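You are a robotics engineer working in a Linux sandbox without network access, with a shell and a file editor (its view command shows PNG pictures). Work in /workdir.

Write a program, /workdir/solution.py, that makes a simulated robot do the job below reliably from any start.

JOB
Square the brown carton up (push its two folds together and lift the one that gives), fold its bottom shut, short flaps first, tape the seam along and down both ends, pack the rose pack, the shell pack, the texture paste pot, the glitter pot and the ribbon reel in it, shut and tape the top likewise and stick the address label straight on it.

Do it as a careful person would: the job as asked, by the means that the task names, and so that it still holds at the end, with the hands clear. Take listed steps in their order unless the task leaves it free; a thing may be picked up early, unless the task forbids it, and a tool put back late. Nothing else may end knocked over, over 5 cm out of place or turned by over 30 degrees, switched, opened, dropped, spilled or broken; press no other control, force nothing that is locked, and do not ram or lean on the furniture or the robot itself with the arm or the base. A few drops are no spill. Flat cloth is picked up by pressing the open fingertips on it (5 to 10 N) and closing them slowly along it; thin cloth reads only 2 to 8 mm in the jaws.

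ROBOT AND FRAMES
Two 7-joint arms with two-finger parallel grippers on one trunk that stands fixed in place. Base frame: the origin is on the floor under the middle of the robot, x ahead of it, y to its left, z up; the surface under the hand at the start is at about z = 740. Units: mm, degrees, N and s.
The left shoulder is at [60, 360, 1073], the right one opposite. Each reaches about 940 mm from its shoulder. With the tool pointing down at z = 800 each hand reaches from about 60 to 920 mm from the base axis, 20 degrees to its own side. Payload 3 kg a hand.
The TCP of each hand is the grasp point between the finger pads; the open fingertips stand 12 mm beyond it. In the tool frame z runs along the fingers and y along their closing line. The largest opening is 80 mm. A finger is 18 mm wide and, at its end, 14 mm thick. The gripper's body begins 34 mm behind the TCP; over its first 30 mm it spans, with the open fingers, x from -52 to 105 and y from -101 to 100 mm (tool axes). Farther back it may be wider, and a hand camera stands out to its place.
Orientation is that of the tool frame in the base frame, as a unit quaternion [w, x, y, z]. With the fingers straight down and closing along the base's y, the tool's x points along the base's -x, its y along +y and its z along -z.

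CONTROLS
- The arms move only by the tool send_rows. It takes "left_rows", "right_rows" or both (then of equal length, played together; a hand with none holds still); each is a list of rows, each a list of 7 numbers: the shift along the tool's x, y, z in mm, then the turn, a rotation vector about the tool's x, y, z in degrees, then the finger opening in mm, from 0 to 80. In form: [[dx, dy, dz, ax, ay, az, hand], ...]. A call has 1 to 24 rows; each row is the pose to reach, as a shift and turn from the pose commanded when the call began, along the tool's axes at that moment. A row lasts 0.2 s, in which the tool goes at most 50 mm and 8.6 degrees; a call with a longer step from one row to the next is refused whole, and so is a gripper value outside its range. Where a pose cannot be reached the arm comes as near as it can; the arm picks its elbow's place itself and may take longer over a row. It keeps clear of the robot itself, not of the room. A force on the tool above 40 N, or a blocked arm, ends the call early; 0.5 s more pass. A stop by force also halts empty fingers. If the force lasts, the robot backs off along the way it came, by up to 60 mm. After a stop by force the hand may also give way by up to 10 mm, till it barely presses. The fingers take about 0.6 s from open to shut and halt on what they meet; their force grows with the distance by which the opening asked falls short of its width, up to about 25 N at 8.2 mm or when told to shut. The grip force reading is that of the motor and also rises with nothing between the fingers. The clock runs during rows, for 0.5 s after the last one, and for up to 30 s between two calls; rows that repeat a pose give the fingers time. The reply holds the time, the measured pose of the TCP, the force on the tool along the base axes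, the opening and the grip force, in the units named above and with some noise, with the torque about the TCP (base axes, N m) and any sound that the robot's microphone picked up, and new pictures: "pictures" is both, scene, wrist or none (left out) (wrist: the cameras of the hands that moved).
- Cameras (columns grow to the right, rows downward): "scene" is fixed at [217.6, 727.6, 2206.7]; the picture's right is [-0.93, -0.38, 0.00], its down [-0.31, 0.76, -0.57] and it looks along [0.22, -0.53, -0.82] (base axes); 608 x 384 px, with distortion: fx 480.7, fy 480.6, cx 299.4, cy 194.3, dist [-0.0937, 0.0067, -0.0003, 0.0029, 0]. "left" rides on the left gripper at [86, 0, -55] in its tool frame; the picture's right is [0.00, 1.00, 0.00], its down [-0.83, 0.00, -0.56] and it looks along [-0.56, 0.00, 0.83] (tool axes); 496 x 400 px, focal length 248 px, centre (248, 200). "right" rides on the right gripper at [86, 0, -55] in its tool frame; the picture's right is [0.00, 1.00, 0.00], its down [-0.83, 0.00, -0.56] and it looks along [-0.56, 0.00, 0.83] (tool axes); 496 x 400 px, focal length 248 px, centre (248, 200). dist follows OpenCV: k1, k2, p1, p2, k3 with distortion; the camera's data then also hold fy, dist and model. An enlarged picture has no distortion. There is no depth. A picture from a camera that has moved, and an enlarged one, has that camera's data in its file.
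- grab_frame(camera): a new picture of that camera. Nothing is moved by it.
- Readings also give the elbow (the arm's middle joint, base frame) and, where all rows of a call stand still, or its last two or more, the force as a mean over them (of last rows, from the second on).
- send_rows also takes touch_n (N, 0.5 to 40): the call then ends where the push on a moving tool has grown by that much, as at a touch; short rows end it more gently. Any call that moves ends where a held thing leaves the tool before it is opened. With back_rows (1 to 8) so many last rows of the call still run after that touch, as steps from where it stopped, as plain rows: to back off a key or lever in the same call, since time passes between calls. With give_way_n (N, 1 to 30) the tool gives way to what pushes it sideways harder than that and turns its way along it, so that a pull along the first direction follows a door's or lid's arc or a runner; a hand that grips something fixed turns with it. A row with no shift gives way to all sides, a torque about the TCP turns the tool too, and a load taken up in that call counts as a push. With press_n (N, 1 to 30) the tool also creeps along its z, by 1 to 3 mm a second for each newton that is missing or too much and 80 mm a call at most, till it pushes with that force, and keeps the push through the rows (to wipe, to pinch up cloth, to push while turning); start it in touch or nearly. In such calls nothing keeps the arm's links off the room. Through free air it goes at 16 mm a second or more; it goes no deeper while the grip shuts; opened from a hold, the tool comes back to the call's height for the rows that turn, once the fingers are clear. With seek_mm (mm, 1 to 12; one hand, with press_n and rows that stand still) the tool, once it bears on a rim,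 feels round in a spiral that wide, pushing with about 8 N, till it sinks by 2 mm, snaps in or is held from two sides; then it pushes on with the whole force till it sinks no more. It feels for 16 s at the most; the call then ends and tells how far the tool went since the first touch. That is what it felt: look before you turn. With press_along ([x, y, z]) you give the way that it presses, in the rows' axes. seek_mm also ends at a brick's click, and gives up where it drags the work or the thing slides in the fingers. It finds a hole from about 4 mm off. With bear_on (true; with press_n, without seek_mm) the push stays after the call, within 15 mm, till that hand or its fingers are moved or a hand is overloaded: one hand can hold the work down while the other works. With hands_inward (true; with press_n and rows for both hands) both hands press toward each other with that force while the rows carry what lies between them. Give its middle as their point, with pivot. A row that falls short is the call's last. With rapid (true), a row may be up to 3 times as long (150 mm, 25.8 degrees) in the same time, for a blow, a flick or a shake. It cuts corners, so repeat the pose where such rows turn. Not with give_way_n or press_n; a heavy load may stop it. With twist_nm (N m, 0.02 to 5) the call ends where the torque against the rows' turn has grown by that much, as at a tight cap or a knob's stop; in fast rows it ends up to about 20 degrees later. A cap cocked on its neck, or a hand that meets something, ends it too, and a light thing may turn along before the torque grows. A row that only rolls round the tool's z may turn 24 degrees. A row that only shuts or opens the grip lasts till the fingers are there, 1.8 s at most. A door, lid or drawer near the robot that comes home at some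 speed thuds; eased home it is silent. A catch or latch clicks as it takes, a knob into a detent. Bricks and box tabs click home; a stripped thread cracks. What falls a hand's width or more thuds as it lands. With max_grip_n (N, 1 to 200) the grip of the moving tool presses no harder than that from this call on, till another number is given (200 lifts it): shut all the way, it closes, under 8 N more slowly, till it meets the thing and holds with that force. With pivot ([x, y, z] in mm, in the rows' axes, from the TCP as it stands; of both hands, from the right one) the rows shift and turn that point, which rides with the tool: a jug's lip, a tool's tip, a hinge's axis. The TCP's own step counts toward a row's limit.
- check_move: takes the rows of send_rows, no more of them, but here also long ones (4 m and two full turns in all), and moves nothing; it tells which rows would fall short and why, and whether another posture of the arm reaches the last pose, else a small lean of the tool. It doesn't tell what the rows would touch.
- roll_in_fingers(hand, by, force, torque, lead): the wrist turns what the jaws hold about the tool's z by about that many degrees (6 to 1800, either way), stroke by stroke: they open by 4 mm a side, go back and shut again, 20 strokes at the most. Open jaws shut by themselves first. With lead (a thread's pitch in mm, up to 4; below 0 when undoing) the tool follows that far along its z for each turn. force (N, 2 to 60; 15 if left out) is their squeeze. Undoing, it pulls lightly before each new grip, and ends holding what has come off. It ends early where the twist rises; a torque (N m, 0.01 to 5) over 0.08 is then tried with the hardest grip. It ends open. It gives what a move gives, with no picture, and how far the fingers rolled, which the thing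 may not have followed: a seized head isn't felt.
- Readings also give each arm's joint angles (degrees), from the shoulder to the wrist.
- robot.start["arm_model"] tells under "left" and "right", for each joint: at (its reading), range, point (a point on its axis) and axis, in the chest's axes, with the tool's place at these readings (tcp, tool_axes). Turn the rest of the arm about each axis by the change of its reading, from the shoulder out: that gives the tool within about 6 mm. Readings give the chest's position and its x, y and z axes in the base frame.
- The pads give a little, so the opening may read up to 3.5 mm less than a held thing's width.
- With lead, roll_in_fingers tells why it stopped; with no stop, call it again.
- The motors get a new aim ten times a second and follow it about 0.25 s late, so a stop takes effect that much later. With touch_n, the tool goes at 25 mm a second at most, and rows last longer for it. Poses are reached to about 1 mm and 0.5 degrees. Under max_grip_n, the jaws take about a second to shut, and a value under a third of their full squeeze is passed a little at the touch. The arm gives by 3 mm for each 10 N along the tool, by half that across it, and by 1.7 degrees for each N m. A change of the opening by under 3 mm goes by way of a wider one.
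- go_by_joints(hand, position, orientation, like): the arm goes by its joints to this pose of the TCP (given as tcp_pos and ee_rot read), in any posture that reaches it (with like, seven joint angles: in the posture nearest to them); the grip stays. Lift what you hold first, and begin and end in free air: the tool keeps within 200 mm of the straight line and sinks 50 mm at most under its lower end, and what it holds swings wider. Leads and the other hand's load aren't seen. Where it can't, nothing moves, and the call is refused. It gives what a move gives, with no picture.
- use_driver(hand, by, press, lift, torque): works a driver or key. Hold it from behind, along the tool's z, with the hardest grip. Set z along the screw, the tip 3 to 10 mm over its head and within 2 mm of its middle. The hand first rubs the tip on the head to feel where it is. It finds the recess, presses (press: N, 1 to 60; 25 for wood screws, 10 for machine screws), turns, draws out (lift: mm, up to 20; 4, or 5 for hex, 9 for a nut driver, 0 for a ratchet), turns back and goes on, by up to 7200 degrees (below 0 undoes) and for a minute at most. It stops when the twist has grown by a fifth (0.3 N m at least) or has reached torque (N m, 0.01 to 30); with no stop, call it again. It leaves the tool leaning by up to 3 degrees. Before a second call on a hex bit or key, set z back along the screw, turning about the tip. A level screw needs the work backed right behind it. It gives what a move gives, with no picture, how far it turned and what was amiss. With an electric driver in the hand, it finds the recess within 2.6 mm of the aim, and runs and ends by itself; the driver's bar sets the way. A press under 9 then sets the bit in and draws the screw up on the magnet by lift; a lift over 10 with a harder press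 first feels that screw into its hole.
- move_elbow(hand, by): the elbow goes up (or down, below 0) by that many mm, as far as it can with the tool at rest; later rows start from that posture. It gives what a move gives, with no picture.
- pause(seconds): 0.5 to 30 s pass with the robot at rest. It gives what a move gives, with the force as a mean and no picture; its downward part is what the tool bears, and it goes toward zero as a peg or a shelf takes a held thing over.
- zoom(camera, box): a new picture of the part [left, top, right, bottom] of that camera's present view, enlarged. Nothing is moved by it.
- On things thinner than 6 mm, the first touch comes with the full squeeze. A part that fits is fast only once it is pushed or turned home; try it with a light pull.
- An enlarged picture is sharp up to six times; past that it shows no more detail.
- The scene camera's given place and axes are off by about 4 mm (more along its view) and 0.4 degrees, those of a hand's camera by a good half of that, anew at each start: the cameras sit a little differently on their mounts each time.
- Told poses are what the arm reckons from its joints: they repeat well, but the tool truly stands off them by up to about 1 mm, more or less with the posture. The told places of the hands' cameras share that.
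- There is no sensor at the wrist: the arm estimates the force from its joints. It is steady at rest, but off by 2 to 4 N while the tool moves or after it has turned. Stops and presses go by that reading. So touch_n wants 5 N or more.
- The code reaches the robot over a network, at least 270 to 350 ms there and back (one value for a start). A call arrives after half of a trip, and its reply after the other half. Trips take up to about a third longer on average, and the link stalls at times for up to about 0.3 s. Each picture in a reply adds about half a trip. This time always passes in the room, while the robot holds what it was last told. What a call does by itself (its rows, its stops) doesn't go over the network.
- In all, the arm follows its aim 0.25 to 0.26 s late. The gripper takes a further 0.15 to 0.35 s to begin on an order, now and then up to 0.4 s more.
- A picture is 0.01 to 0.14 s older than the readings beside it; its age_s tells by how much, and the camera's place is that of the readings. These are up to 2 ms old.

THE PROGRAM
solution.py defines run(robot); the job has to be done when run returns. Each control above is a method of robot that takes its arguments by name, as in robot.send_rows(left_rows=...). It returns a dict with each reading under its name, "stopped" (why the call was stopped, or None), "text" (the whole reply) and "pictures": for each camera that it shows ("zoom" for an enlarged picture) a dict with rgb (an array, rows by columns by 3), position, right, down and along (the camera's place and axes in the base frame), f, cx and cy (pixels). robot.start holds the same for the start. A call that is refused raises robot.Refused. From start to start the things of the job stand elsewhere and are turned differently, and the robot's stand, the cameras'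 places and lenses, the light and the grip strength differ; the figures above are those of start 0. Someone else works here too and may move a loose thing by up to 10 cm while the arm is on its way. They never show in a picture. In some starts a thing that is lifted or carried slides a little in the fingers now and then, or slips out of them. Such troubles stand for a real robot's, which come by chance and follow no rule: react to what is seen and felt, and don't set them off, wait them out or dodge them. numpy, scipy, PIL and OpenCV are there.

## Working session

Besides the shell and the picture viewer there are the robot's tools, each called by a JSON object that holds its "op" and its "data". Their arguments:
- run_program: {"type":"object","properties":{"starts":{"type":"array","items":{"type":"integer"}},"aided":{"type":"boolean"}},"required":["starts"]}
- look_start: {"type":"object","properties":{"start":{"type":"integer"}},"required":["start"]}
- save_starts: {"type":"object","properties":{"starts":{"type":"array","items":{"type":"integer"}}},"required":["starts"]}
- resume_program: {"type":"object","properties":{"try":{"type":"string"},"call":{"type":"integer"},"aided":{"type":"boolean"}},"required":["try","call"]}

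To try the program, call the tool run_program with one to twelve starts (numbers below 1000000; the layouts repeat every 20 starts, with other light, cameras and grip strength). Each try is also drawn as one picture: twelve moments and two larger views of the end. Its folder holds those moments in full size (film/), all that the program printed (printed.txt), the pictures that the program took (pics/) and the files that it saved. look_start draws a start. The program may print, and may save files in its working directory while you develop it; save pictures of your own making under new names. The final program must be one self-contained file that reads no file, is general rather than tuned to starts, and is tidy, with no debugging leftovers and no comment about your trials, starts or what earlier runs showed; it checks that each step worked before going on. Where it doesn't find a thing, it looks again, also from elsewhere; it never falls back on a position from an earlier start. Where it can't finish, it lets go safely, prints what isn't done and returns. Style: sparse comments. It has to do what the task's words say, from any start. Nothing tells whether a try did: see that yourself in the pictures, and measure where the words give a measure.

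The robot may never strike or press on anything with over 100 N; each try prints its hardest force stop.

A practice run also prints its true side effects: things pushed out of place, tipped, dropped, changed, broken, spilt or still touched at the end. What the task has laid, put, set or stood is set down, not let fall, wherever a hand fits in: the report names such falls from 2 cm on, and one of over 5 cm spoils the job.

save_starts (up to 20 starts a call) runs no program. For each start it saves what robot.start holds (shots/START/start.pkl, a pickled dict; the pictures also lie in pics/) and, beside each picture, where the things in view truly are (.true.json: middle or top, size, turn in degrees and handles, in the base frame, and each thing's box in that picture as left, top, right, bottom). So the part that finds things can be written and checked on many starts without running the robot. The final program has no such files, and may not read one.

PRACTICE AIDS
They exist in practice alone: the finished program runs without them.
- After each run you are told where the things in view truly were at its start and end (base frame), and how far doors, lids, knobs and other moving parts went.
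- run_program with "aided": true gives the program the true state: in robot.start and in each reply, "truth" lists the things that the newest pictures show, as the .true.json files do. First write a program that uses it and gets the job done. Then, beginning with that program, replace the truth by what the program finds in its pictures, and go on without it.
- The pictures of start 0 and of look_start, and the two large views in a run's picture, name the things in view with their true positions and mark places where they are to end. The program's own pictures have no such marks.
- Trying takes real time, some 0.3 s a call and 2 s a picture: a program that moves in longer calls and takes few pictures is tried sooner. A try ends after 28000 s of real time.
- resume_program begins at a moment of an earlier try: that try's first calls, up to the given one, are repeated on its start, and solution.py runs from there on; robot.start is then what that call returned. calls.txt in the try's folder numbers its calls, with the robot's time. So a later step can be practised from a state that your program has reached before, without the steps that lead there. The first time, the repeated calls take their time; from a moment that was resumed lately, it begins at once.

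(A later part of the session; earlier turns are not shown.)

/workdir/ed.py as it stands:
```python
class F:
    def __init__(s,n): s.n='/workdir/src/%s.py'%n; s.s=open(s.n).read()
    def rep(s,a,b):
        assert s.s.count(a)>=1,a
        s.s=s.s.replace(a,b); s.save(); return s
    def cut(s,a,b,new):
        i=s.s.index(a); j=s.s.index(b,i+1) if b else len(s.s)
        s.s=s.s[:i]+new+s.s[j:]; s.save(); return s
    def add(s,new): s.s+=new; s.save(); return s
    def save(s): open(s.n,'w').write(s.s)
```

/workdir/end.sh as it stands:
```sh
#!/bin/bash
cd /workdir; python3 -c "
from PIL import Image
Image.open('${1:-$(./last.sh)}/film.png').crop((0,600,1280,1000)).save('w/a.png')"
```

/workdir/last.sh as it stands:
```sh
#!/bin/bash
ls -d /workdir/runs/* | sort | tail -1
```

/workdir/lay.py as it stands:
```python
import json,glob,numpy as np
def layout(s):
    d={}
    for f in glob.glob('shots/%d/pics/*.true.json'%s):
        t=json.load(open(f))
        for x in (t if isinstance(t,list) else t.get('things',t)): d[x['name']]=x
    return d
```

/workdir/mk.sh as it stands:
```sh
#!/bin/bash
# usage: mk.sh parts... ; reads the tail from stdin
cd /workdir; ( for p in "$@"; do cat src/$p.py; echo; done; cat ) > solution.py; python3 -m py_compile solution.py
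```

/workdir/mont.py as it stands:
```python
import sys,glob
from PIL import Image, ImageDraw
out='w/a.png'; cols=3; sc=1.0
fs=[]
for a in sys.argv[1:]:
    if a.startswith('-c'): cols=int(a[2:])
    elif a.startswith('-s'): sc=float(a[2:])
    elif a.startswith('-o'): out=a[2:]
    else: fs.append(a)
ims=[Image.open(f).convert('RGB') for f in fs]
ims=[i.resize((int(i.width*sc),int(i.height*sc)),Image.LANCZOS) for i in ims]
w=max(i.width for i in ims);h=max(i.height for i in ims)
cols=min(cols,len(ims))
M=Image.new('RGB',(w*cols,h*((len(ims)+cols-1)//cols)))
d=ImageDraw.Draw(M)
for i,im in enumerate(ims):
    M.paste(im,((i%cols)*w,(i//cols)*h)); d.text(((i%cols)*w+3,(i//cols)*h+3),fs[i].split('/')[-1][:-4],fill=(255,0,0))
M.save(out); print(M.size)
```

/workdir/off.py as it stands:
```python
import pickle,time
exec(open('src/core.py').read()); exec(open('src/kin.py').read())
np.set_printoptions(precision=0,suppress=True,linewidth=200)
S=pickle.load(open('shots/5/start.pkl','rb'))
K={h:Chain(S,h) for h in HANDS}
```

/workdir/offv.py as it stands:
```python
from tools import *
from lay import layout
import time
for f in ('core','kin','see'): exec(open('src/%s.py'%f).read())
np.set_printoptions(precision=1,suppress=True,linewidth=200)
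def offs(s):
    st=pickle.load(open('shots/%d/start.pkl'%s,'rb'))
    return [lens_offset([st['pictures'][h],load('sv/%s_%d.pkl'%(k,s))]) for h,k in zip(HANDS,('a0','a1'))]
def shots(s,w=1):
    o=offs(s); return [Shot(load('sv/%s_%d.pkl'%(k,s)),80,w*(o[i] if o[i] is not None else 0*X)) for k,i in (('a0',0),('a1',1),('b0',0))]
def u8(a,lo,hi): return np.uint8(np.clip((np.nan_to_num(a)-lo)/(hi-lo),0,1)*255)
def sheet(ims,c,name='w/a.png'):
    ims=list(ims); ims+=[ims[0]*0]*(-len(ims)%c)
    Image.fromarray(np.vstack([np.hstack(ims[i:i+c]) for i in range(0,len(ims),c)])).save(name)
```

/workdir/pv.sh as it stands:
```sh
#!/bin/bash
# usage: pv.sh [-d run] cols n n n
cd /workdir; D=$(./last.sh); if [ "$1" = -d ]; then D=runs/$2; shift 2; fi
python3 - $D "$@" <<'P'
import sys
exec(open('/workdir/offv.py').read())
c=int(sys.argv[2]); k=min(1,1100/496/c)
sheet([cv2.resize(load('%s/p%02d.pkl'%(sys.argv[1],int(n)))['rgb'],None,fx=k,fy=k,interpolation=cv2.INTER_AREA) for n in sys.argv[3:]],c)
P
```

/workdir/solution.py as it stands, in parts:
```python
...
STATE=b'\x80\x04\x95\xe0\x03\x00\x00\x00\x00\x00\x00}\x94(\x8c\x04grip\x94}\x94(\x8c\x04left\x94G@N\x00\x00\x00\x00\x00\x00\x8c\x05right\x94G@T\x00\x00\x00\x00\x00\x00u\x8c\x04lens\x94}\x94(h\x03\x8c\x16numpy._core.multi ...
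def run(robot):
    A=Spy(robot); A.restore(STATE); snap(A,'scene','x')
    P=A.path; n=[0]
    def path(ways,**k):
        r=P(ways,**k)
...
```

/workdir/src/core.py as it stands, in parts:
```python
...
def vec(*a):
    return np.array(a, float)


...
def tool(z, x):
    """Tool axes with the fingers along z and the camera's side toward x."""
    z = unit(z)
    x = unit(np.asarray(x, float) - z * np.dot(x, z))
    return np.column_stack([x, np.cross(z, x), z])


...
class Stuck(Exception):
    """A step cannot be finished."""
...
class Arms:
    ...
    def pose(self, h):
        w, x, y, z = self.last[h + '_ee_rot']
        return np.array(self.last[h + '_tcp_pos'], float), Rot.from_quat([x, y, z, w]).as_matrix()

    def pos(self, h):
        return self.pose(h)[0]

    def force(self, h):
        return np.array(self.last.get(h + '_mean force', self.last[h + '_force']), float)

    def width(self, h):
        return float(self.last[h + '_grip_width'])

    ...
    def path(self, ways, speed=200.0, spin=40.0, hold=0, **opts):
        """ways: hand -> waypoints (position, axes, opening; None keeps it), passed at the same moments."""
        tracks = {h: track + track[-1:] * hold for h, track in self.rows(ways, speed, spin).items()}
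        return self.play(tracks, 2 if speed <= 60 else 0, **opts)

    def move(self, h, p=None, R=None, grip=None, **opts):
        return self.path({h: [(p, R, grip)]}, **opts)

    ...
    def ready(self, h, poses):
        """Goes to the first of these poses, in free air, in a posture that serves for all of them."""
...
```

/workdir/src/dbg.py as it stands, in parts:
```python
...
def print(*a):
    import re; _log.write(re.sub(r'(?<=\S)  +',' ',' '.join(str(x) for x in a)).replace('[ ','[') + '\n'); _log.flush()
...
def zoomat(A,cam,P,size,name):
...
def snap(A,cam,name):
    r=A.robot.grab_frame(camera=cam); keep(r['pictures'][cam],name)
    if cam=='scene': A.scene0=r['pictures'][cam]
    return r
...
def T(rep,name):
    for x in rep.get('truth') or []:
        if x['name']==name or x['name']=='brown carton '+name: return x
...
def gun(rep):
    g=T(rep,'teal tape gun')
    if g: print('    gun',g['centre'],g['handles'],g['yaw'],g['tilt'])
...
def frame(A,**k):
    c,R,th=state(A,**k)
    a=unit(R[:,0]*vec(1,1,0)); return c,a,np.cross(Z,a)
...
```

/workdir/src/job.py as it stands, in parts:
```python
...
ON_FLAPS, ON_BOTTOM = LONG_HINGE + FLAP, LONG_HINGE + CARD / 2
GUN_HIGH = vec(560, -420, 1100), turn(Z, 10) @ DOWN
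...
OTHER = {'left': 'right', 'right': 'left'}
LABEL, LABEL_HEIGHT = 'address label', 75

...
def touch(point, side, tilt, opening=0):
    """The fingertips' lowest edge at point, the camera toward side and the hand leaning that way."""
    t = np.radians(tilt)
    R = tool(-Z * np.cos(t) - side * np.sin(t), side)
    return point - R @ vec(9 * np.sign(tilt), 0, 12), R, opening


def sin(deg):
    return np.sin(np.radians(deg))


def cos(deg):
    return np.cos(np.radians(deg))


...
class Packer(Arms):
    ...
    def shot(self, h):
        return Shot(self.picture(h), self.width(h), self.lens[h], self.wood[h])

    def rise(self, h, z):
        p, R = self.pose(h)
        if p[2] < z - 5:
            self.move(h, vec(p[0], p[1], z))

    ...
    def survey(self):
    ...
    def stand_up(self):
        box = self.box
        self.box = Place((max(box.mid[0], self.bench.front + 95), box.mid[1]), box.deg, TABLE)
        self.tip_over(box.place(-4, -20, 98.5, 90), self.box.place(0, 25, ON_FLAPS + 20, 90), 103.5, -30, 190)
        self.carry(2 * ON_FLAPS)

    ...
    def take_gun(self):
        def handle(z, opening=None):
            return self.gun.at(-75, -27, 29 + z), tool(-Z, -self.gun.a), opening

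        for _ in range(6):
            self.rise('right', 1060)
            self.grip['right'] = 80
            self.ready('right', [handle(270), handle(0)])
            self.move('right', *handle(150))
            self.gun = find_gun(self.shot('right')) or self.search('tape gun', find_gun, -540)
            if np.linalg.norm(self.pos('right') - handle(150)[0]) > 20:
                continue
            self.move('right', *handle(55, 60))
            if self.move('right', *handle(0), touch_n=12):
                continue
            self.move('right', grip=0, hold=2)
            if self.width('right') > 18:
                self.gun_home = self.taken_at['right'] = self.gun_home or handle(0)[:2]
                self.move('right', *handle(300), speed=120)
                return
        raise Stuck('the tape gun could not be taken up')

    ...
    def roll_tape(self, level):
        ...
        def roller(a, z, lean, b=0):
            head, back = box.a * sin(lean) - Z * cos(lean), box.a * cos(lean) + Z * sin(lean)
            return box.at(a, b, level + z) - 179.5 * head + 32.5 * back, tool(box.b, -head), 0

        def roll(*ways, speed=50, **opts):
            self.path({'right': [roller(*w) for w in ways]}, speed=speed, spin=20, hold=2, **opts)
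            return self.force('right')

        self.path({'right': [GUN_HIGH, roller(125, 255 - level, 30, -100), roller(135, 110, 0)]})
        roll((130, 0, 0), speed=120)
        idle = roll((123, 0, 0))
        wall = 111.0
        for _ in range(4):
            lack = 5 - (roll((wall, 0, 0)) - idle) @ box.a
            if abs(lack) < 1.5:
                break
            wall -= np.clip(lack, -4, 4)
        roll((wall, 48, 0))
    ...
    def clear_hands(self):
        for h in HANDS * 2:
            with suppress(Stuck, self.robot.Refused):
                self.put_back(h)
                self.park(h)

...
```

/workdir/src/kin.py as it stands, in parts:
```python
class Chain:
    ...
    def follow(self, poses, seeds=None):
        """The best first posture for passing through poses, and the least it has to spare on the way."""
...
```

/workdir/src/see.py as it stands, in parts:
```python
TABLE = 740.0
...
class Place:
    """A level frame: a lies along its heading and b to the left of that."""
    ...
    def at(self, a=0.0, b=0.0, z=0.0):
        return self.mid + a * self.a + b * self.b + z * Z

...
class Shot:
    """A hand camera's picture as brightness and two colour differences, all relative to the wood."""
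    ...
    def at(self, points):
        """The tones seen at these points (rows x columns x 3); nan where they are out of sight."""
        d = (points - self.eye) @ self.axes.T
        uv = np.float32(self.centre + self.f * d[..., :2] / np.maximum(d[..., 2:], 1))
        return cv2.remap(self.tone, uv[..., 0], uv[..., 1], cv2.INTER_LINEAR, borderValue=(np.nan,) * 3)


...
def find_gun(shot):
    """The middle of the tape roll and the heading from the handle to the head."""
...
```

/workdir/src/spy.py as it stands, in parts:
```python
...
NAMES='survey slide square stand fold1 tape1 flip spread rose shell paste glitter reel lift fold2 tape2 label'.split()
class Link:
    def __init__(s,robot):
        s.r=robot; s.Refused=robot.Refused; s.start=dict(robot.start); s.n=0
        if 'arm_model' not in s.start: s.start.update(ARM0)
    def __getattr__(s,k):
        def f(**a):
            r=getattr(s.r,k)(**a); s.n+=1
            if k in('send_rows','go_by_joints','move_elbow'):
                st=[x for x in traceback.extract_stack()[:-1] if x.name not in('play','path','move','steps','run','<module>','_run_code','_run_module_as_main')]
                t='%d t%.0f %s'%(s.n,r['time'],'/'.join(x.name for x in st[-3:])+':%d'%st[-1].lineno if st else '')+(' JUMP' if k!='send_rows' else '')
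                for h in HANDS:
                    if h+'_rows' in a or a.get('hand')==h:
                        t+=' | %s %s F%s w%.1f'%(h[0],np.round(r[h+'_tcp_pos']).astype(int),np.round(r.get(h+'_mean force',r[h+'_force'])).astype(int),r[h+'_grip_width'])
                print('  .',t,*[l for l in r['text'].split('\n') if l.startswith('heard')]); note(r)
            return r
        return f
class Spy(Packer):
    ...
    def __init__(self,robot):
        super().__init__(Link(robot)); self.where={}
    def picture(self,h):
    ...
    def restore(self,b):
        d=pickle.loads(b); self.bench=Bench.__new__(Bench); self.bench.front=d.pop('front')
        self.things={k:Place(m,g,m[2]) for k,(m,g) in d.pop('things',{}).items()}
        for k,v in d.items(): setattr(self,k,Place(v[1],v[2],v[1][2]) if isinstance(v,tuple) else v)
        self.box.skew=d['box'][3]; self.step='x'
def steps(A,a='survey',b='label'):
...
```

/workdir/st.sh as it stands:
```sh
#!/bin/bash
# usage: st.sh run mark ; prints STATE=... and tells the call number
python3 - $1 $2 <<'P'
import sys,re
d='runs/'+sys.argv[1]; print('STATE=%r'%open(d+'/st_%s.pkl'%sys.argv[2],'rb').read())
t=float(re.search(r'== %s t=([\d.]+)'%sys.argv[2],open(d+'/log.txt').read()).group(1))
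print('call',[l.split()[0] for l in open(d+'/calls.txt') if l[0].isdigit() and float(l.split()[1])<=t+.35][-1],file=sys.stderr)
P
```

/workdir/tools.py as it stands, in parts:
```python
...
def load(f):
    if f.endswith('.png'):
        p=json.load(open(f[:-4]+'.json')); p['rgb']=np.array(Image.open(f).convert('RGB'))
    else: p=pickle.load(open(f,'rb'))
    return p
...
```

{"op": "resume_program", "data": {"try": "053_start2", "call": 103, "aided": true}}

```text
start 2: the program ran to its end; ended at 273 s after 29 calls; force stops 2, the hardest at 40 N; side effects: ck carton front bottom is still touched; ck gun is still touched; picture: runs/054_start2/film.png
truly, at the start (base frame, mm): brown carton middle [667.0, -186.0, 742.0], turned -88.0 degrees; rose pack middle [526.0, 189.0, 761.0], turned -105.0 degrees; brown carton inside top [622.0, -188.0, 813.0], turned -88.0 degrees; shell pack middle [496.0, 73.0, 759.0], turned -105.0 degrees; texture paste pot middle [618.0, 186.0, 766.0], turned -105.0 degrees; glitter pot middle [598.0, 109.0, 765.0], turned -105.0 degrees; ribbon reel middle [578.0, 31.0, 759.0], turned -105.0 degrees; address label middle [735.0, 115.0, 815.0], turned -71.0 degrees; order board middle [555.0, 120.0, 743.0], turned -105.0 degrees; brown carton back bottom flap middle [586.0, -330.0, 751.0], turned to 0.0 degrees (shut 90.0, open 0.0); brown carton right bottom flap middle [591.0, -360.0, 744.0], turned to -0.0 degrees (shut 90.0, open 0.0); brown carton front bottom flap middle [581.0, -190.0, 742.0], turned to 0.0 degrees (shut 90.0, open 0.0); label feeder middle [771.0, 128.0, 777.0], turned -71.0 degrees; brown carton left bottom flap middle [583.0, -160.0, 748.0], turned to 0.0 degrees (shut 90.0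, open 0.0); brown carton back wall middle [672.0, -326.0, 751.0], turned to 178.0 degrees (shut 90.0, open 0.0); brown carton right wall middle [674.0, -356.0, 744.0], turned to 2.0 degrees (shut 90.0, open 0.0)
truly, at the end (base frame, mm): brown carton middle [565.0, -266.0, 861.0], turned 10.0 degrees; brown carton inside top [553.0, -195.0, 906.0], turned 10.0 degrees; shell pack middle [496.0, 73.0, 759.0], turned -105.0 degrees; ribbon reel middle [578.0, 31.0, 759.0], turned -105.0 degrees; brown carton left bottom flap middle [491.0, -207.0, 908.0], turned to 89.7 degrees (shut 90.0, open 0.0); teal tape gun middle [583.0, -175.0, 1071.0], turned 43.0 degrees; brown carton left wall middle [456.0, -212.0, 861.0], turned to 87.7 degrees (shut 90.0, open 0.0); brown carton front bottom flap middle [559.0, -231.0, 913.0], turned to 87.9 degrees (shut 90.0, open 0.0); brown carton back bottom flap middle [552.0, -159.0, 912.0], turned to 89.9 degrees (shut 90.0, open 0.0); brown carton back wall middle [546.0, -124.0, 861.0], turned to 92.3 degrees (shut 90.0, open 0.0); brown carton left top flap middle [456.0, -212.0, 779.0], turned to 0.0 degrees (shut 90.0, open 0.0); brown carton front top flap middle [565.0, -265.0, 775.0], turned to 2.0 degrees (shut 90.0, open 0.0); order board middle [555.0, 120.0, 743.0], turned -105.0 degrees
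truly, parts that move: brown carton back bottom flap turns from 90 (shut) to 0 (open) degrees: 0 at the start, -1.5 to 90 on the way, 89.9 at the end; brown carton right bottom flap turns from 90 (shut) to 0 (open) degrees: -0 at the start, -0 to 112.9 on the way, 89.7 at the end; brown carton front bottom flap turns from 90 (shut) to 0 (open) degrees: 0 at the start, -1.1 to 89.9 on the way, 87.9 at the end; brown carton left bottom flap turns from 90 (shut) to 0 (open) degrees: 0 at the start, 0 to 113.9 on the way, 89.7 at the end; brown carton back wall turns from 90 (shut) to 0 (open) degrees: 178 at the start, 45 to 178 on the way, 92.3 at the end; brown carton right wall turns from 90 (shut) to 0 (open) degrees: 2 at the start, 2 to 135 on the way, 87.9 at the end; brown carton back top flap turns from 90 (shut) to 0 (open) degrees: 0 at the start, 0 to 1.2 on the way, 0.5 at the end; brown carton front top flap turns from 90 (shut) to 0 (open) degrees: 0 at the start, 0 to 2.5 on the way, 2 at the end
```

```bash
cd /workdir; cut -c1-150 runs/054_start2/log.txt | sed -n 8,30p; python3 mont.py -c4 -s0.46 runs/054_start2/z0*.png
```

```text
  . 9 t247 tape/roll_tape:859 | r [722 -167 1151] F[-2 -4 -4] w22.0
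  . 10 t250 tape/roll_tape/roll:856 | r [716 -168 1040] F[-1 -5 -5] w22.0
    gun [731.0, -150.0, 1001.0] [[719.0, -182.0, 1089.0]] 100.0 109
  . 12 t252 tape/roll_tape/roll:856 | r [710 -168 1041] F[0 -5 -5] w22.0
    gun [724.0, -151.0, 1001.0] [[713.0, -184.0, 1090.0]] 100.0 109
  . 14 t254 tape/roll_tape/roll:856 | r [698 -171 1041] F[3 -5 -4] w22.1
    gun [715.0, -153.0, 1002.0] [[699.0, -186.0, 1090.0]] 94.0 109
  . 16 t256 tape/roll_tape/roll:856 | r [697 -171 1042] F[4 -4 -4] w22.3
    gun [714.0, -153.0, 1002.0] [[698.0, -186.0, 1090.0]] 93.0 109
  . 18 t259 tape/roll_tape/roll:856 | r [697 -171 1089] F[2 -5 -5] w22.3
    gun [713.0, -153.0, 1050.0] [[698.0, -186.0, 1138.0]] 93.0 108
  . 20 t264 tape/roll_tape/roll:856 | r [590 -188 1112] F[0 -4 -5] w22.0
    gun [623.0, -168.0, 1085.0] [[569.0, -206.0, 1154.0]] 42.0 105
  . 22 t266 tape/roll_tape:870 | r [590 -188 1098] F[-1 1 0] w22.0
  . 23 t268 tape/roll_tape/roll:856 | r [590 -188 1097] F[-1 1 5] w22.0
    gun [623.0, -168.0, 1071.0] [[568.0, -207.0, 1138.0]] 43.0 106
  . 25 t271 tape/roll_tape/roll:856 | r [550 -195 1097] F[-1 0 3] w22.0
    gun [583.0, -175.0, 1071.0] [[529.0, -214.0, 1139.0]] 43.0 106
FAILED tape1 Stuck('x') tape:835/roll_tape:873/roll:856/path:1295
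      true [556. -195. 861.] az 10 up 1.00 th 88 kb=90 lb=90 fb=88 ft=2 
      true [556. -195. 861.] az 10 up 1.00 th 88 kb=90 lb=90 fb=88 ft=2 
      true [556. -195. 861.] az 10 up 1.00 th 88 kb=90 lb=90 fb=88 ft=2 
(1116, 352)
```

View /workdir/w/a.png

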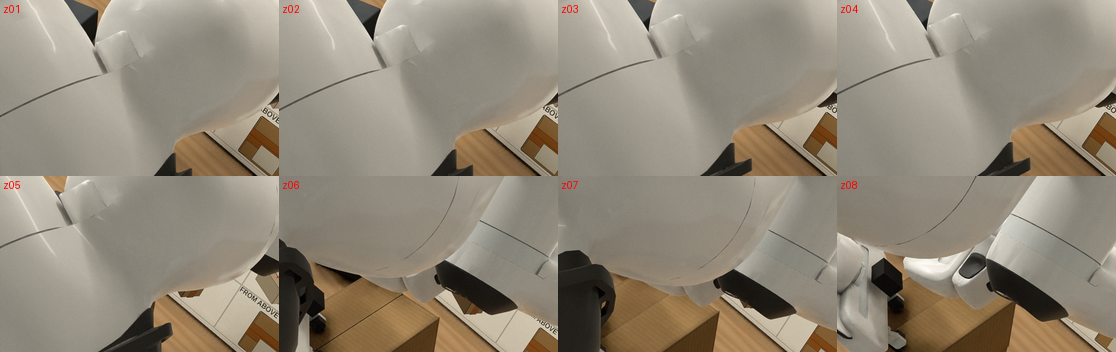

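```bash
cd /workdir; ./mk.sh core kin see job dbg spy <<'E'
def run(robot):
    A=Spy(robot); A.step='x'; A.survey(); snap(A,'scene','x')
    def g(tag):
        r=zoomat(A,'scene',A.pos('right'),400,'z%02d'%A.count); A.count+=1; x=T(r,'teal tape gun') or T(robot.grab_frame(camera='right'),'teal tape gun')
        p,R=A.pose('right')
        print(tag,x and (R.T@(x['handles'][0]-p),R.T@(x['centre']-p),x['tilt']),A.last['right_grip_force'],A.last['right_wrist_torque'],A.force('right'))
    for a,lean in ((-75,0),(-67,0),(-72,12),(-72,17)):
        def handle(z,o=None):
            return A.gun.at(a,-27,29+z),touch(Z,-A.gun.a,lean)[1],o
        A.rise('right',1060); A.ready('right',[handle(270),handle(0)]); A.move('right',*handle(150,80))
        A.gun=find_gun(A.shot('right'))
        A.move('right',*handle(55,50)); A.move('right',*handle(0),touch_n=12); A.move('right',grip=0,hold=3); g('shut %d %d'%(a,lean))
        A.move('right',*handle(60),speed=50,hold=3); g('low')
        A.move('right',*handle(300),speed=120,hold=3); g('high'); A.shot('right')
        A.move('right',*handle(60),speed=200,hold=3); g('back')
        A.move('right',*handle(0),speed=30,hold=3); g('down')
        A.move('right',grip=50,hold=2)
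E
```

```text
(no output)
```

{"op": "run_program", "data": {"starts": [2], "aided": true}}

```text
start 2: the program crashed; ended at 103 s after 63 calls; force stops 0; side effects: none; picture: runs/055_start2/film.png
truly, at the start (base frame, mm): brown carton middle [667.0, -186.0, 742.0], turned -88.0 degrees; rose pack middle [526.0, 189.0, 761.0], turned -105.0 degrees; brown carton inside top [622.0, -188.0, 813.0], turned -88.0 degrees; shell pack middle [496.0, 73.0, 759.0], turned -105.0 degrees; texture paste pot middle [618.0, 186.0, 766.0], turned -105.0 degrees; glitter pot middle [598.0, 109.0, 765.0], turned -105.0 degrees; ribbon reel middle [578.0, 31.0, 759.0], turned -105.0 degrees; address label middle [735.0, 115.0, 815.0], turned -71.0 degrees; order board middle [555.0, 120.0, 743.0], turned -105.0 degrees; brown carton back bottom flap middle [586.0, -330.0, 751.0], turned to 0.0 degrees (shut 90.0, open 0.0); brown carton right bottom flap middle [591.0, -360.0, 744.0], turned to -0.0 degrees (shut 90.0, open 0.0); brown carton front bottom flap middle [581.0, -190.0, 742.0], turned to 0.0 degrees (shut 90.0, open 0.0); label feeder middle [771.0, 128.0, 777.0], turned -71.0 degrees; brown carton left bottom flap middle [583.0, -160.0, 748.0], turned to 0.0 degrees (shut 90.0, open 0.0); brown carton back wall middle [672.0, -326.0, 751.0], turned to 178.0 degrees (shut 90.0, open 0.0); brown carton right wall middle [674.0, -356.0, 744.0], turned to 2.0 degrees (shut 90.0, open 0.0)
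truly, at the end (base frame, mm): rose pack middle [526.0, 189.0, 761.0], turned -105.0 degrees; brown carton inside top [622.0, -188.0, 813.0], turned -88.0 degrees; shell pack middle [496.0, 73.0, 759.0], turned -105.0 degrees; texture paste pot middle [618.0, 186.0, 766.0], turned -105.0 degrees; glitter pot middle [598.0, 109.0, 765.0], turned -105.0 degrees; ribbon reel middle [578.0, 31.0, 759.0], turned -105.0 degrees; address label middle [735.0, 115.0, 815.0], turned -71.0 degrees; teal tape gun middle [627.0, -530.0, 769.0], turned 0.0 degrees; brown carton right bottom flap middle [591.0, -360.0, 744.0], turned to -0.0 degrees (shut 90.0, open 0.0); brown carton right wall middle [674.0, -356.0, 744.0], turned to 2.0 degrees (shut 90.0, open 0.0); brown carton back bottom flap middle [586.0, -330.0, 751.0], turned to 0.0 degrees (shut 90.0, open 0.0); brown carton back wall middle [672.0, -326.0, 751.0], turned to 178.0 degrees (shut 90.0, open 0.0); brown carton right top flap middle [756.0, -353.0, 744.0], turned to -0.0 degrees (shut 90.0, open 0.0); brown carton back top flap middle [759.0, -323.0, 751.0], turned to 0.0 degrees (shut 90.0, open 0.0); brown carton front bottom flap middle [581.0, -190.0, 742.0], turned to 0.0 degrees (shut 90.0, open 0.0); brown carton left bottom flap middle [583.0, -160.0, 748.0], turned to 0.0 degrees (shut 90.0, open 0.0)
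truly, parts that move: brown carton back bottom flap turns from 90 (shut) to 0 (open) degrees: 0 at the start, 0 to 0 on the way, 0 at the end; brown carton right bottom flap turns from 90 (shut) to 0 (open) degrees: -0 at the start, -0 to -0 on the way, -0 at the end; brown carton front bottom flap turns from 90 (shut) to 0 (open) degrees: 0 at the start, 0 to 0 on the way, 0 at the end; brown carton left bottom flap turns from 90 (shut) to 0 (open) degrees: 0 at the start, 0 to 0 on the way, 0 at the end; brown carton back wall turns from 90 (shut) to 0 (open) degrees: 178 at the start, 178 to 178 on the way, 178 at the end; brown carton right wall turns from 90 (shut) to 0 (open) degrees: 2 at the start, 2 to 2 on the way, 2 at the end; brown carton back top flap turns from 90 (shut) to 0 (open) degrees: 0 at the start, 0 to 0 on the way, 0 at the end; brown carton left wall turns from 90 (shut) to 0 (open) degrees: 2 at the start, 2 to 2 on the way, 2 at the end
Traceback (most recent call last):
  File "solution.py", line 1297, in run
    A.move('right',*handle(55,50)); A.move('right',*handle(0),touch_n=12); A.move('right',grip=0,hold=3); g('shut %d %d'%(a,lean))
                    ~~~~~~^^^^^^^
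  File "solution.py", line 1294, in handle
    return A.gun.at(a,-27,29+z),touch(Z,-A.gun.a,lean)[1],o
           ^^^^^^^^
AttributeError: 'NoneType' object has no attribute 'at'
```

```bash
cd /workdir; grep -v "^  [.p] \|^  p\|moved" runs/055_start2/log.txt | sed 's/array//g' | cut -c1-150; ./pv.sh 4 5 7 9 10
```

```text
shut -75 0 (([52.2, -0.4, 0.2]), ([-40.9, 17.2, 0.2]), 0) 20.2 [0.21, 0.07, 0.08] [0.4 -2. -1.2]
low (([51.8, -0.5, -7.9]), ([-40.2, 17.5, 6.8]), 9) 20.0 [0.15, 0.2, -0.19] [-0.1 -1. -4.6]
high (([50.4, 0.3, -16.2]), ([-38.6, 17.5, 13.9]), 19) 19.6 [0.13, 0.19, -0.09] [-0. -1.4 -4.5]
back (([50.2, -0.3, -16.1]), ([-38.8, 17.9, 14. ]), 19) 20.3 [-0.02, -0.01, -0.17] [-0.4 -0.2 -5.5]
down (([51.7, -0.3, 1. ]), ([-41.3, 16.9, 1.2]), 0) 20.3 [0.27, -0.24, -0.23] [-0.6 -2.4 -0.4]
shut -67 0 (([60.1, -0.6, -0.7]), ([-32.9, 17.4, -0.5]), 0) 20.3 [0.09, 0.29, -0.14] [0.4 0.8 0.3]
low (([60.4, -0.1, -0.4]), ([-32.6, 16.9, -0.6]), 0) 19.5 [-0.14, 0.24, -0.07] [0.6 -0.3 -4.7]
high (([60.9, -0.1, -0.5]), ([-33.1, 16.9, 0.3]), 1) 19.9 [-0.16, 0.5, -0.17] [1.4 0.2 -3.5]
back (([60.1, -0.2, -1.5]), ([-32.9, 16.8, 0.3]), 1) 20.4 [-0.3, 0.32, 0.08] [0.2 1.6 -4.6]
down (([60.9, -0.3, -1.2]), ([-33.1, 17.5, 0.5]), 0) 20.4 [-0.13, 0.1, -0.02] [1.5 1.5 -2.7]
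shut -72 12 (([54.3, -0. , -11.9]), ([-37.6, 17.2, 7.7]), 0) 19.9 [0.17, -0.04, 0.33] [-0.7 0.2 -0.3]
low (([53.5, -0.4, -13.9]), ([-37.6, 17.1, 9.2]), 3) 19.7 [0.09, 0.43, -0.03] [1.2 -0.2 -4. ]
high (([52.2, 0.1, -17.7]), ([-36.5, 17.6, 12. ]), 6) 20.0 [0.06, 0.46, 0.2] [1.2 -0.8 -4. ]
back (([51.9, -0.3, -16.9]), ([-36.9, 17.4, 12.2]), 6) 20.3 [-0.03, 0.45, 0.18] [1. 0. -4.3]
down (([53.3, 0.1, -11.2]), ([-37.5, 17.5, 8.2]), 0) 20.4 [0.06, -0.19, 0.2] [0.3 -0.9 -0. ]Traceback (most recent call last):
  File "<stdin>", line 4, in <module>
  File "/workdir/tools.py", line 7, in load
    else: p=pickle.load(open(f,'rb'))
                        ~~~~^^^^^^^^
FileNotFoundError: [Errno 2] No such file or directory: '/workdir/runs/055_start2/p05.pkl'
```

View /workdir/w/a.png

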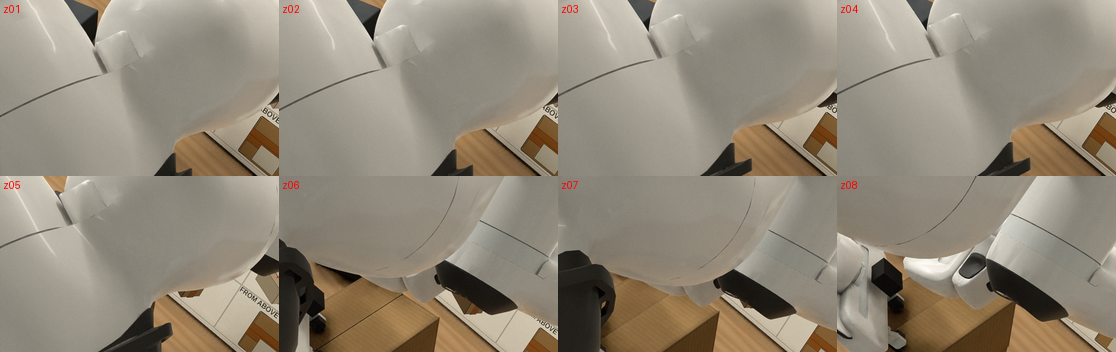

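```bash
cd /workdir; ls runs/055_start2/p*.pkl | tr '\n' ' '; ./pv.sh 3 8 15 22; python3 - <<'E'
exec(open('/workdir/off.py').read()); exec(open('src/see.py').read()); exec(open('src/job.py').read())
st=pickle.load(open('w/stations.pkl','rb')); print(type(st), list(st.items())[:2] if isinstance(st,dict) else st[:2])
for x,y,az in ((520,-190,15),(560,-190,12),(560,-260,12),(620,-200,7),(620,-300,7),(500,-250,15),(480,-200,15)):
  out=[]
  for droop in (0,17):
    for level in (ON_FLAPS,ON_BOTTOM):
        box=Place((x,y),az,TABLE)
        def roller(a,z,lean,b=0):
            head, back = box.a * sin(lean) - Z * cos(lean), box.a * cos(lean) + Z * sin(lean)
            return box.at(a, b, level + z) - 174.5 * head + 32.5 * back, tool(box.b*cos(droop)+head*sin(droop), -head), 0
        ways=[GUN_HIGH,roller(125,255-level,30,-100),roller(135,110,0),roller(111,0,0),roller(111,48,0),roller(96,65,30),roller(-98,65,45),roller(-121,47,58),roller(-111,-5,58),roller(-111,-5,35),roller(-145,0,42),roller(-145,130,30)]
        out.append(round(K['right'].follow(ways,np.array([[0,10,0,110,0,60,0.]]))[1]))
  print(x,y,az,out)
E
```

```text
runs/055_start2/p01.pkl runs/055_start2/p02.pkl runs/055_start2/p03.pkl runs/055_start2/p04.pkl runs/055_start2/p08.pkl runs/055_start2/p11.pkl runs/055_start2/p15.pkl runs/055_start2/p18.pkl runs/055_start2/p22.pkl runs/055_start2/p25.pkl <class 'dict'> [(0, {'front': np.float64(447.0), 'mid': array([ 559., -272.]), 'deg': np.float64(11.879999999999999), 'tops': {'rose pack': (array([578., 125., 776.]), 79.69515228271484, 79.9617919921875, 36.76095962524414), 'shell pack': (array([556.,   7., 772.]), 79.5625228881836, 70.4463119506836, 31.85870933532715), 'texture paste pot': (array([670., 128., 786.]), 90.0, 49.0, 48.0), 'glitter pot': (array([651.,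  52., 784.]), 59.03623962402344, 35.843204498291016, 27.096776962280273), 'ribbon reel': (array([641., -28., 772.]), 135.0, 54.44721603393555, 51.61879348754883), 'address label': (array([758.,  55., 815.]), 180.0, 92.0, 68.0)}}), (1, {'front': np.float64(397.0), 'mid': array([ 539., -192.]), 'deg': np.float64(13.48), 'tops': {'rose pack': (array([598.,  86., 776.]), 85.91438293457031, 81.29287719726562, 37.26220703125), 'shell pack': (array([610., 206., 772.]), 85.91438293457031, 71.17579650878906, 38.402156829833984), 'texture paste pot': (array([506.,  74., 786.]), 90.0, 51.0, 50.0), 'glitter pot': (array([511., 152., 784.]), 180.0, 36.0, 35.0), 'ribbon reel': (array([517., 233., 772.]), 135.0, 52.32590103149414, 51.61879348754883), 'address label': (array([707.,  73., 815.]), 6.34019136428833, 92.09990692138672, 67.14237213134766)}})]
520 -190 15 [8, 10, -10, -4]
560 -190 12 [11, 14, 0, 2]
560 -260 12 [17, 19, 7, 8]
620 -200 7 [17, 19, 6, 8]
620 -300 7 [16, 17, 14, 15]
500 -250 15 [11, 13, 1, 2]
480 -200 15 [3, 5, -26, -23]
```

View /workdir/w/a.png

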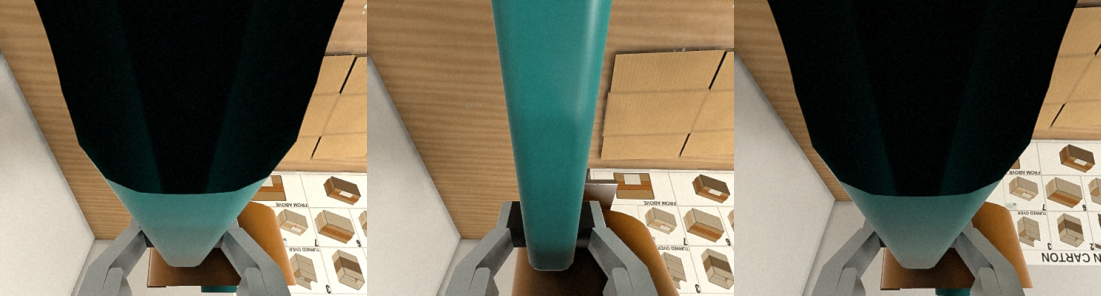

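```bash
cd /workdir; python3 - <<'E'
from ed import F
F('see').rep("def find_front(",'''def gun_in_hand(shot, p, R):
    """From the handle's apparent width: its droop about the closing line and its front end, in the tool's frame."""
    teal = (shot.tone[..., 1] < -0.45) & (shot.tone[..., 2] > 0)
    rows = np.arange(20, 260, 5)
    widths = teal[rows].sum(axis=1)
    if not 40 < widths.min() < widths.max() < 400:
        return None
    rays = np.c_[np.zeros(400), (np.arange(400) - shot.centre[1]) / shot.f, np.ones(400)] @ shot.axes @ R
    eye = (shot.eye - p) @ R
    x, _, z = (eye + rays[rows] * (22 * shot.f / widths)[:, None]).T
    slope, z0 = np.polyfit(x, z, 1)
    ray = rays[259 + int(np.median(teal[260:, 240:256].sum(axis=0)))]
    end = eye + ray * (z0 + slope * eye[0] - eye[2]) / (ray[2] - slope * ray[0])
    return -np.degrees(np.arctan(slope)), end


def find_front(''')
E
cat >> offv.py <<'E'
def pshot(f):
    p=load('runs/%s.pkl'%f); return Shot(p,p['opening'],p['lens'],p['wood']),p
E
python3 - <<'E'
exec(open('/workdir/offv.py').read())
for n in (8,15,22):
    s,p=pshot('055_start2/p%02d'%n); print(gun_in_hand(s,*p['poses']['right']))
s,p=pshot('055_start2/p15')
print(s.tone[[20,100,200,300,340],248]*100)
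E
```

```text
(np.float64(-21.83152337120726), array([ 59. ,   0.1, -38.7]))
(np.float64(1.6492528329302145), array([-14.9,   0.1,  -8.6]))
(np.float64(-38.131172836285536), array([ 58.8,   0. , -37.4]))
[[  -7.8 -122.3   31.9]
 [  -2.2 -115.3   30.5]
 [ -15.4 -128.9   29.8]
 [ -41.6 -110.8   28.1]
 [ -89.3  -71.8   25.5]]
```

```bash
cd /workdir; python3 - <<'E'
from ed import F
s=F('see')
s.rep("    if not 40 < widths.min() < widths.max() < 400:","    if widths.min() < 40 or shot.tone[rows, 248, 0].min() < -1.8:")
s.rep("    return -np.degrees(np.arctan(slope)), end","    return -np.degrees(np.arctan(slope)) - 1, vec(end[0], 0, end[2] + 8.6)")
j=F('job')
j.rep("""        def handle(z, opening=None):
            return self.gun.at(-75, -27, 29 + z), tool(-Z, -self.gun.a), opening
""","""        def handle(z, back=8, opening=None):
            return self.gun.at(GA - back, -27, 29 + z), tool(-Z, -self.gun.a), opening
""")
j.rep("""            self.move('right', *handle(55, 60))
            if self.move('right', *handle(0), touch_n=12):
                continue
            self.move('right', grip=0, hold=2)
            if self.width('right') > 18:
                self.gun_home = self.taken_at['right'] = self.gun_home or handle(0)[:2]
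                self.move('right', *handle(300), speed=120)
""","""            self.move('right', *handle(55, 8, 56))
            if self.move('right', *handle(0), touch_n=12):
                continue
            self.move('right', *handle(0, 0, 32), speed=20, hold=1)
            self.move('right', grip=0, hold=2)
            if 18 < self.width('right') < 26:
                self.gun_home = self.taken_at['right'] = self.gun_home or handle(0, 0)[:2]
                self.path({'right': [handle(z, 0) for z in (3, 9, 18, 30, 48, 300)]}, speed=120)
""")
j.rep("LABEL, LABEL_HEIGHT","GA = -65.5\nLABEL, LABEL_HEIGHT")
j.cut("        box = self.box\n\n        def roller","        def roll(","""        box, sit = self.box, (0, vec(-14, 0, 0))

        def roller(a, z, lean, b=0):
            head, back = box.a * sin(lean) - Z * cos(lean), box.a * cos(lean) + Z * sin(lean)
            R = tool(box.b * cos(sit[0]) + head * sin(sit[0]), -head)
            return box.at(a, b, level + z) - 156.5 * head + 32.5 * back - R @ sit[1], R, 0

""")
j.rep("""roller(135, 110, 0)]})
""","""roller(135, 110, 0, -20)]})
        seen = gun_in_hand(self.shot('right'), *self.pose('right'))
        if not seen or seen[0] > 5:
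            # The side of the carton pushes a drooped head straight.
            self.path({'right': [roller(60, 110, 0, -175), roller(60, 25, 0, -175)]})
            roll((60, 25, 0, -101))
            self.path({'right': [roller(60, 25, 0, -130), roller(60, 110, 0, -130), roller(135, 110, 0)]}, speed=120)
            seen = gun_in_hand(self.shot('right'), *self.pose('right'))
        if not seen:
            raise Stuck('the tape gun sits askew in the fingers')
        sit = seen
""")
j.rep("        roll((130, 0, 0), speed=120)","        roll((135, 80, 0), (130, 0, 0), speed=120)")
F('spy').rep("class Link:","""_gih=gun_in_hand
def gun_in_hand(shot,p,R):
    r=_gih(shot,p,R); x=T(Spy.me.rep,'teal tape gun'); print('    in hand',r,x and (R.T@(x['centre']-p),x['tilt']),'grip',Spy.me.last['right_grip_force']); return r
class Link:""").rep("self.where={}","self.where={}; Spy.me=self")
E
(./st.sh 053_start2 fold1; cat <<'E'
GA=-75
def run(robot):
    A=Spy(robot); A.restore(STATE)
    steps(A,'tape1','tape1')
    globals()['GA']=-65.5
    steps(A,'flip'); A.clear_hands()
E
) | ./mk.sh core kin see job dbg spy
```

```text
call 103
```

{"op": "resume_program", "data": {"try": "053_start2", "call": 103, "aided": true}}

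```text
start 2: the program ran to its end; ended at 1023 s after 355 calls; force stops 0; side effects: rose pack was let fall 2 cm into its place; picture: runs/056_start2/film.png
truly, at the start (base frame, mm): brown carton middle [667.0, -186.0, 742.0], turned -88.0 degrees; rose pack middle [526.0, 189.0, 761.0], turned -105.0 degrees; brown carton inside top [622.0, -188.0, 813.0], turned -88.0 degrees; shell pack middle [496.0, 73.0, 759.0], turned -105.0 degrees; texture paste pot middle [618.0, 186.0, 766.0], turned -105.0 degrees; glitter pot middle [598.0, 109.0, 765.0], turned -105.0 degrees; ribbon reel middle [578.0, 31.0, 759.0], turned -105.0 degrees; address label middle [735.0, 115.0, 815.0], turned -71.0 degrees; order board middle [555.0, 120.0, 743.0], turned -105.0 degrees; brown carton back bottom flap middle [586.0, -330.0, 751.0], turned to 0.0 degrees (shut 90.0, open 0.0); brown carton right bottom flap middle [591.0, -360.0, 744.0], turned to -0.0 degrees (shut 90.0, open 0.0); brown carton front bottom flap middle [581.0, -190.0, 742.0], turned to 0.0 degrees (shut 90.0, open 0.0); label feeder middle [771.0, 128.0, 777.0], turned -71.0 degrees; brown carton left bottom flap middle [583.0, -160.0, 748.0], turned to 0.0 degrees (shut 90.0, open 0.0); brown carton back wall middle [672.0, -326.0, 751.0], turned to 178.0 degrees (shut 90.0, open 0.0); brown carton right wall middle [674.0, -356.0, 744.0], turned to 2.0 degrees (shut 90.0, open 0.0)
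truly, at the end (base frame, mm): brown carton middle [562.0, -271.0, 792.0], turned -165.0 degrees; address label middle [531.0, -171.0, 845.0], turned -75.0 degrees; brown carton right top flap middle [477.0, -218.0, 839.0], turned to 89.7 degrees (shut 90.0, open 0.0); brown carton front top flap middle [553.0, -236.0, 843.0], turned to 89.4 degrees (shut 90.0, open 0.0); teal tape gun middle [635.0, -528.0, 769.0], turned 1.0 degrees; brown carton right wall middle [443.0, -228.0, 792.0], turned to 87.6 degrees (shut 90.0, open 0.0)
truly, parts that move: brown carton back bottom flap turns from 90 (shut) to 0 (open) degrees: 0 at the start, 0 to 90.3 on the way, 90 at the end; brown carton right bottom flap turns from 90 (shut) to 0 (open) degrees: -0 at the start, -0 to 90 on the way, 89.7 at the end; brown carton front bottom flap turns from 90 (shut) to 0 (open) degrees: 0 at the start, 0 to 90.1 on the way, 90 at the end; brown carton left bottom flap turns from 90 (shut) to 0 (open) degrees: 0 at the start, 0 to 90 on the way, 89.7 at the end; brown carton back wall turns from 90 (shut) to 0 (open) degrees: 178 at the start, 92.1 to 178 on the way, 92.4 at the end; brown carton right wall turns from 90 (shut) to 0 (open) degrees: 2 at the start, 2 to 87.7 on the way, 87.6 at the end; brown carton left wall turns from 90 (shut) to 0 (open) degrees: 87.9 at the start, 87.6 to 87.9 on the way, 87.6 at the end; brown carton left top flap turns from 90 (shut) to 0 (open) degrees: 0 at the start, -0.7 to 110.4 on the way, 89.7 at the end
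```

```bash
cd /workdir; L=runs/056_start2/log.txt; grep -v "^  \. \|^  p" $L | cut -c1-140 | sed 's/array//g;s/np.float64//g'; grep "roll" $L | sed 's/tape\/roll_tape//;s/  \. [0-9]* t[0-9]* //' | sed -n 1,30p; ./end.sh
```

```text
    moved teal tape gun [625. -529. 769.] -> [740. -169. 1104.] 100.0 109 [949.0, 1258.0]
    in hand None (([-38.6, 17.6, 14.8]), 109) grip 20.2
    moved teal tape gun [740. -169. 1104.] -> [739. -163. 1100.] -94.0 89 [946.0, 1254.0]
    in hand ((0.2999087665502169), ([-26.7, 0. , 2. ])) (([-41.5, 17.6, 1.9]), 89) grip 20.3
     w144 true [558. -193. 861.] az 11 up 1.00 th 88 B ERR [-1.8 0.8] -0.2 skew -2.5
== tape1 t=351.8
     w145 true [558. -193. 861.] az 11 up 1.00 th 88 B ERR [-1.9 0.4] -0.2 skew -2.5
     w143 true [547. -199. 844.] az 92 up -0.00 th 88 B ERR [-35.1 -3.9] 87.9 skew 0.5
     w145 true [548. -200. 792.] az -167 up -1.00 th 88 lb=90 ERR [-1.1 0.6] -0.2 skew 2.5
== flip t=421.7
     w255 true [547. -199. 792.] az -168 up -1.00 th 88 lb=90 kt=-50 ft=-50 ERR [-1.3 -0.1] 0.1 skew 2.5
== spread t=448.4
    moved rose pack [526. 189. 761.] -> [510. -208. 970.] -168.0 35 [934.0, 1005.0]
    moved rose pack [510. -208. 970.] -> [513. -206. 781.] -169.0 34 [746.0, 816.0]
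    moved rose pack [513. -206. 781.] -> [501. -208. 762.] -168.0 0 [747.0, 777.0]
     w254 true [547. -199. 792.] az -168 up -1.00 th 88 lb=90 kt=-50 ft=-50 ERR [-1. -0.8] 0.1 skew 2.0
== rose t=507.6
    moved shell pack [496. 73. 759.] -> [580. -192. 971.] -168.0 43 [937.0, 1004.0]
    moved shell pack [580. -192. 971.] -> [581. -194. 783.] -168.0 42 [750.0, 816.0]
    moved shell pack [581. -194. 783.] -> [599. -192. 760.] -167.0 0 [747.0, 773.0]
     w253 true [547. -199. 792.] az -168 up -1.00 th 88 rb=90 kt=-50 ft=-50 ERR [-2.8 0.8] 0.1 skew 1.5
== shell t=553.0
    moved texture paste pot [618. 186. 766.] -> [598. -186. 986.] -17.0 0 [966.0, 1006.0]
    moved texture paste pot [598. -186. 986.] -> [600. -188. 797.] -17.0 1 [777.0, 818.0]
    moved texture paste pot [600. -188. 797.] -> [601. -192. 793.] -17.0 0 [773.0, 813.0]
     w253 true [547. -199. 792.] az -168 up -1.00 th 88 rb=90 kt=-50 ft=-50 ERR [-4.1 0.5] 0.5 skew 1.0
== paste t=592.7
    moved glitter pot [598. 109. 765.] -> [548. 172. 765.] -102.0 0 [746.0, 784.0]
    moved glitter pot [548. 172. 765.] -> [486. -211. 985.] -134.0 0 [966.0, 1004.0]
    moved glitter pot [486. -211. 985.] -> [489. -214. 797.] -134.0 1 [778.0, 817.0]
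    moved glitter pot [489. -214. 797.] -> [495. -215. 796.] -134.0 0 [777.0, 815.0]
     w254 true [547. -199. 792.] az -168 up -1.00 th 88 rb=90 kt=-50 ft=-50 ERR [-0.5 1. ] 0.5 skew 2.0
== glitter t=659.9
    moved ribbon reel [578. 31. 759.] -> [543. -199. 991.] 178.0 1 [977.0, 1004.0]
    moved ribbon reel [543. -199. 991.] -> [545. -202. 801.] 179.0 1 [788.0, 815.0]
    moved ribbon reel [545. -202. 801.] -> [548. -203. 789.] 179.0 7 [772.0, 806.0]
     w254 true [547. -199. 792.] az -168 up -1.00 th 88 rb=90 kt=-50 ft=-50 ERR [-1.2 0.8] 0.5 skew 3.0
== reel t=701.9
     w255 true [547. -199. 792.] az -168 up -1.00 th 88 lb=90 fb=90 kt=-50 ft=-50 ERR [-1.8 -0.1] 0.0 skew 2.0
     w160 true [547. -199. 792.] az -168 up -1.00 th 88 lb=90 fb=90 kt=-6 ft=-6 ERR [-2.4 -0.4] 0.3 skew 2.0
== lift t=740.2
     w161 true [548. -200. 792.] az -167 up -1.00 th 88 lb=90 fb=90 kt=-6 lt=57 ft=-6 ERR [-2.5 -0.1] 0.1 skew 2.5
    moved rose pack [502. -209. 762.] -> [497. -211. 762.] -168.0 0 [747.0, 777.0]
    moved shell pack [601. -192. 760.] -> [596. -194. 760.] -167.0 0 [747.0, 773.0]
    moved texture paste pot [602. -191. 793.] -> [597. -193. 793.] -17.0 0 [773.0, 813.0]
    moved glitter pot [497. -216. 796.] -> [491. -217. 796.] -134.0 0 [777.0, 815.0]
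    moved ribbon reel [550. -203. 789.] -> [545. -204. 789.] 179.0 7 [772.0, 805.0]
     w161 true [543. -201. 792.] az -168 up -1.00 th 88 lb=90 fb=90 kt=-6 lt=57 rt=56 ft=-6 ERR [-1.5 0.2] 0.0 skew 2.5
    moved glitter pot [491. -217. 796.] -> [490. -221. 796.] -132.0 0 [777.0, 815.0]
     w144 true [542. -203. 792.] az -166 up -1.00 th 88 kb=90 rb=90 fb=90 kt=90 lt=90 rt=90 ft=90 ERR [-1.3 0.4] -0.1 skew 2.5
== fold2 t=816.6
    moved teal tape gun [739. -163. 1100.] -> [630. -528. 769.] 1.0 0 [740.0, 798.0]
    moved teal tape gun [630. -528. 769.] -> [724. -176. 1039.] 109.0 91 [885.0, 1193.0]
    in hand ((2.3431700564403646), ([-20.6, 0. , 0.2])) (([-32.8, 16.7, -0.4]), 91) grip 20.1
     w145 true [543. -202. 792.] az -165 up -1.00 th 88 lb=90 fb=90 kt=90 lt=90 rt=90 ft=90 ERR [-1.5 -0.1] -0.1 skew 2.5
== tape2 t=935.1
    moved teal tape gun [724. -176. 1039.] -> [635. -528. 769.] 1.0 0 [740.0, 798.0]
    moved address label [735. 115. 815.] -> [548. -167. 890.] -75.0 55 [853.0, 926.0]
    moved address label [548. -167. 890.] -> [531. -171. 845.] -75.0 0 [845.0, 845.0]
     w145 true [541. -202. 792.] az -165 up -1.00 th 88 B kt=90 lt=90 rt=90 ft=89 ERR [-1.6 0.7] 0.0 skew 2.5
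== label t=1018.1
:878 | r [725 -187 1142] F[-1 -4 -4] w22.0
  p2 right 
:882 | r [675 -352 1058] F[0 -4 -3] w22.0
/roll:875 | r [664 -280 1057] F[0 -5 -4] w22.0
:884 | r [722 -168 1142] F[-1 -6 -4] w22.0
  p3 right 
/roll:875 | r [717 -170 1045] F[0 -4 -4] w22.0
/roll:875 | r [710 -171 1045] F[-1 -3 -4] w22.0
/roll:875 | r [699 -173 1045] F[2 -3 -4] w22.0
/roll:875 | r [697 -174 1046] F[2 -2 -4] w22.1
/roll:875 | r [698 -173 1093] F[2 -4 -5] w22.3
/roll:875 | r [589 -191 1115] F[0 -3 -4] w22.0
:899 | r [588 -190 1102] F[0 0 -2] w22.0 heard: rip
/roll:875 | r [589 -191 1101] F[1 0 5] w22.0
/roll:875 | r [548 -198 1101] F[0 -1 3] w22.1 heard: rip
:904 | l [545 -136 949] F[-1 3 1] w60.1
:905 | l [545 -138 928] F[-1 2 18] w60.1
/roll:875 | r [483 -208 1094] F[0 0 2] w22.1 heard: rip
/roll:875 | r [419 -218 1086] F[0 0 3] w22.1 heard: rip
/roll:875 | r [354 -229 1078] F[0 0 -1] w22.1 heard: rip
/roll:875 | r [318 -234 1051] F[-1 0 -5] w22.0
/roll:875 | r [299 -237 1032] F[-2 0 -5] w22.0
/roll:875 | r [309 -236 1032] F[-2 -1 -5] w22.0
/roll:875 | r [312 -236 1021] F[-2 -1 -5] w22.4
/roll:875 | r [314 -235 1011] F[-2 0 -5] w22.8
/roll:875 | r [317 -235 1001] F[-3 1 -5] w23.2 heard: rip
/roll:875 | r [319 -235 991] F[-3 1 -4] w23.5
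/roll:875 | r [322 -234 981] F[-3 -1 -5] w23.9
/roll:875 | r [346 -230 1003] F[-9 -1 0] w23.9
/roll:875 | r [358 -228 1013] F[-11 -1 2] w24.6
```

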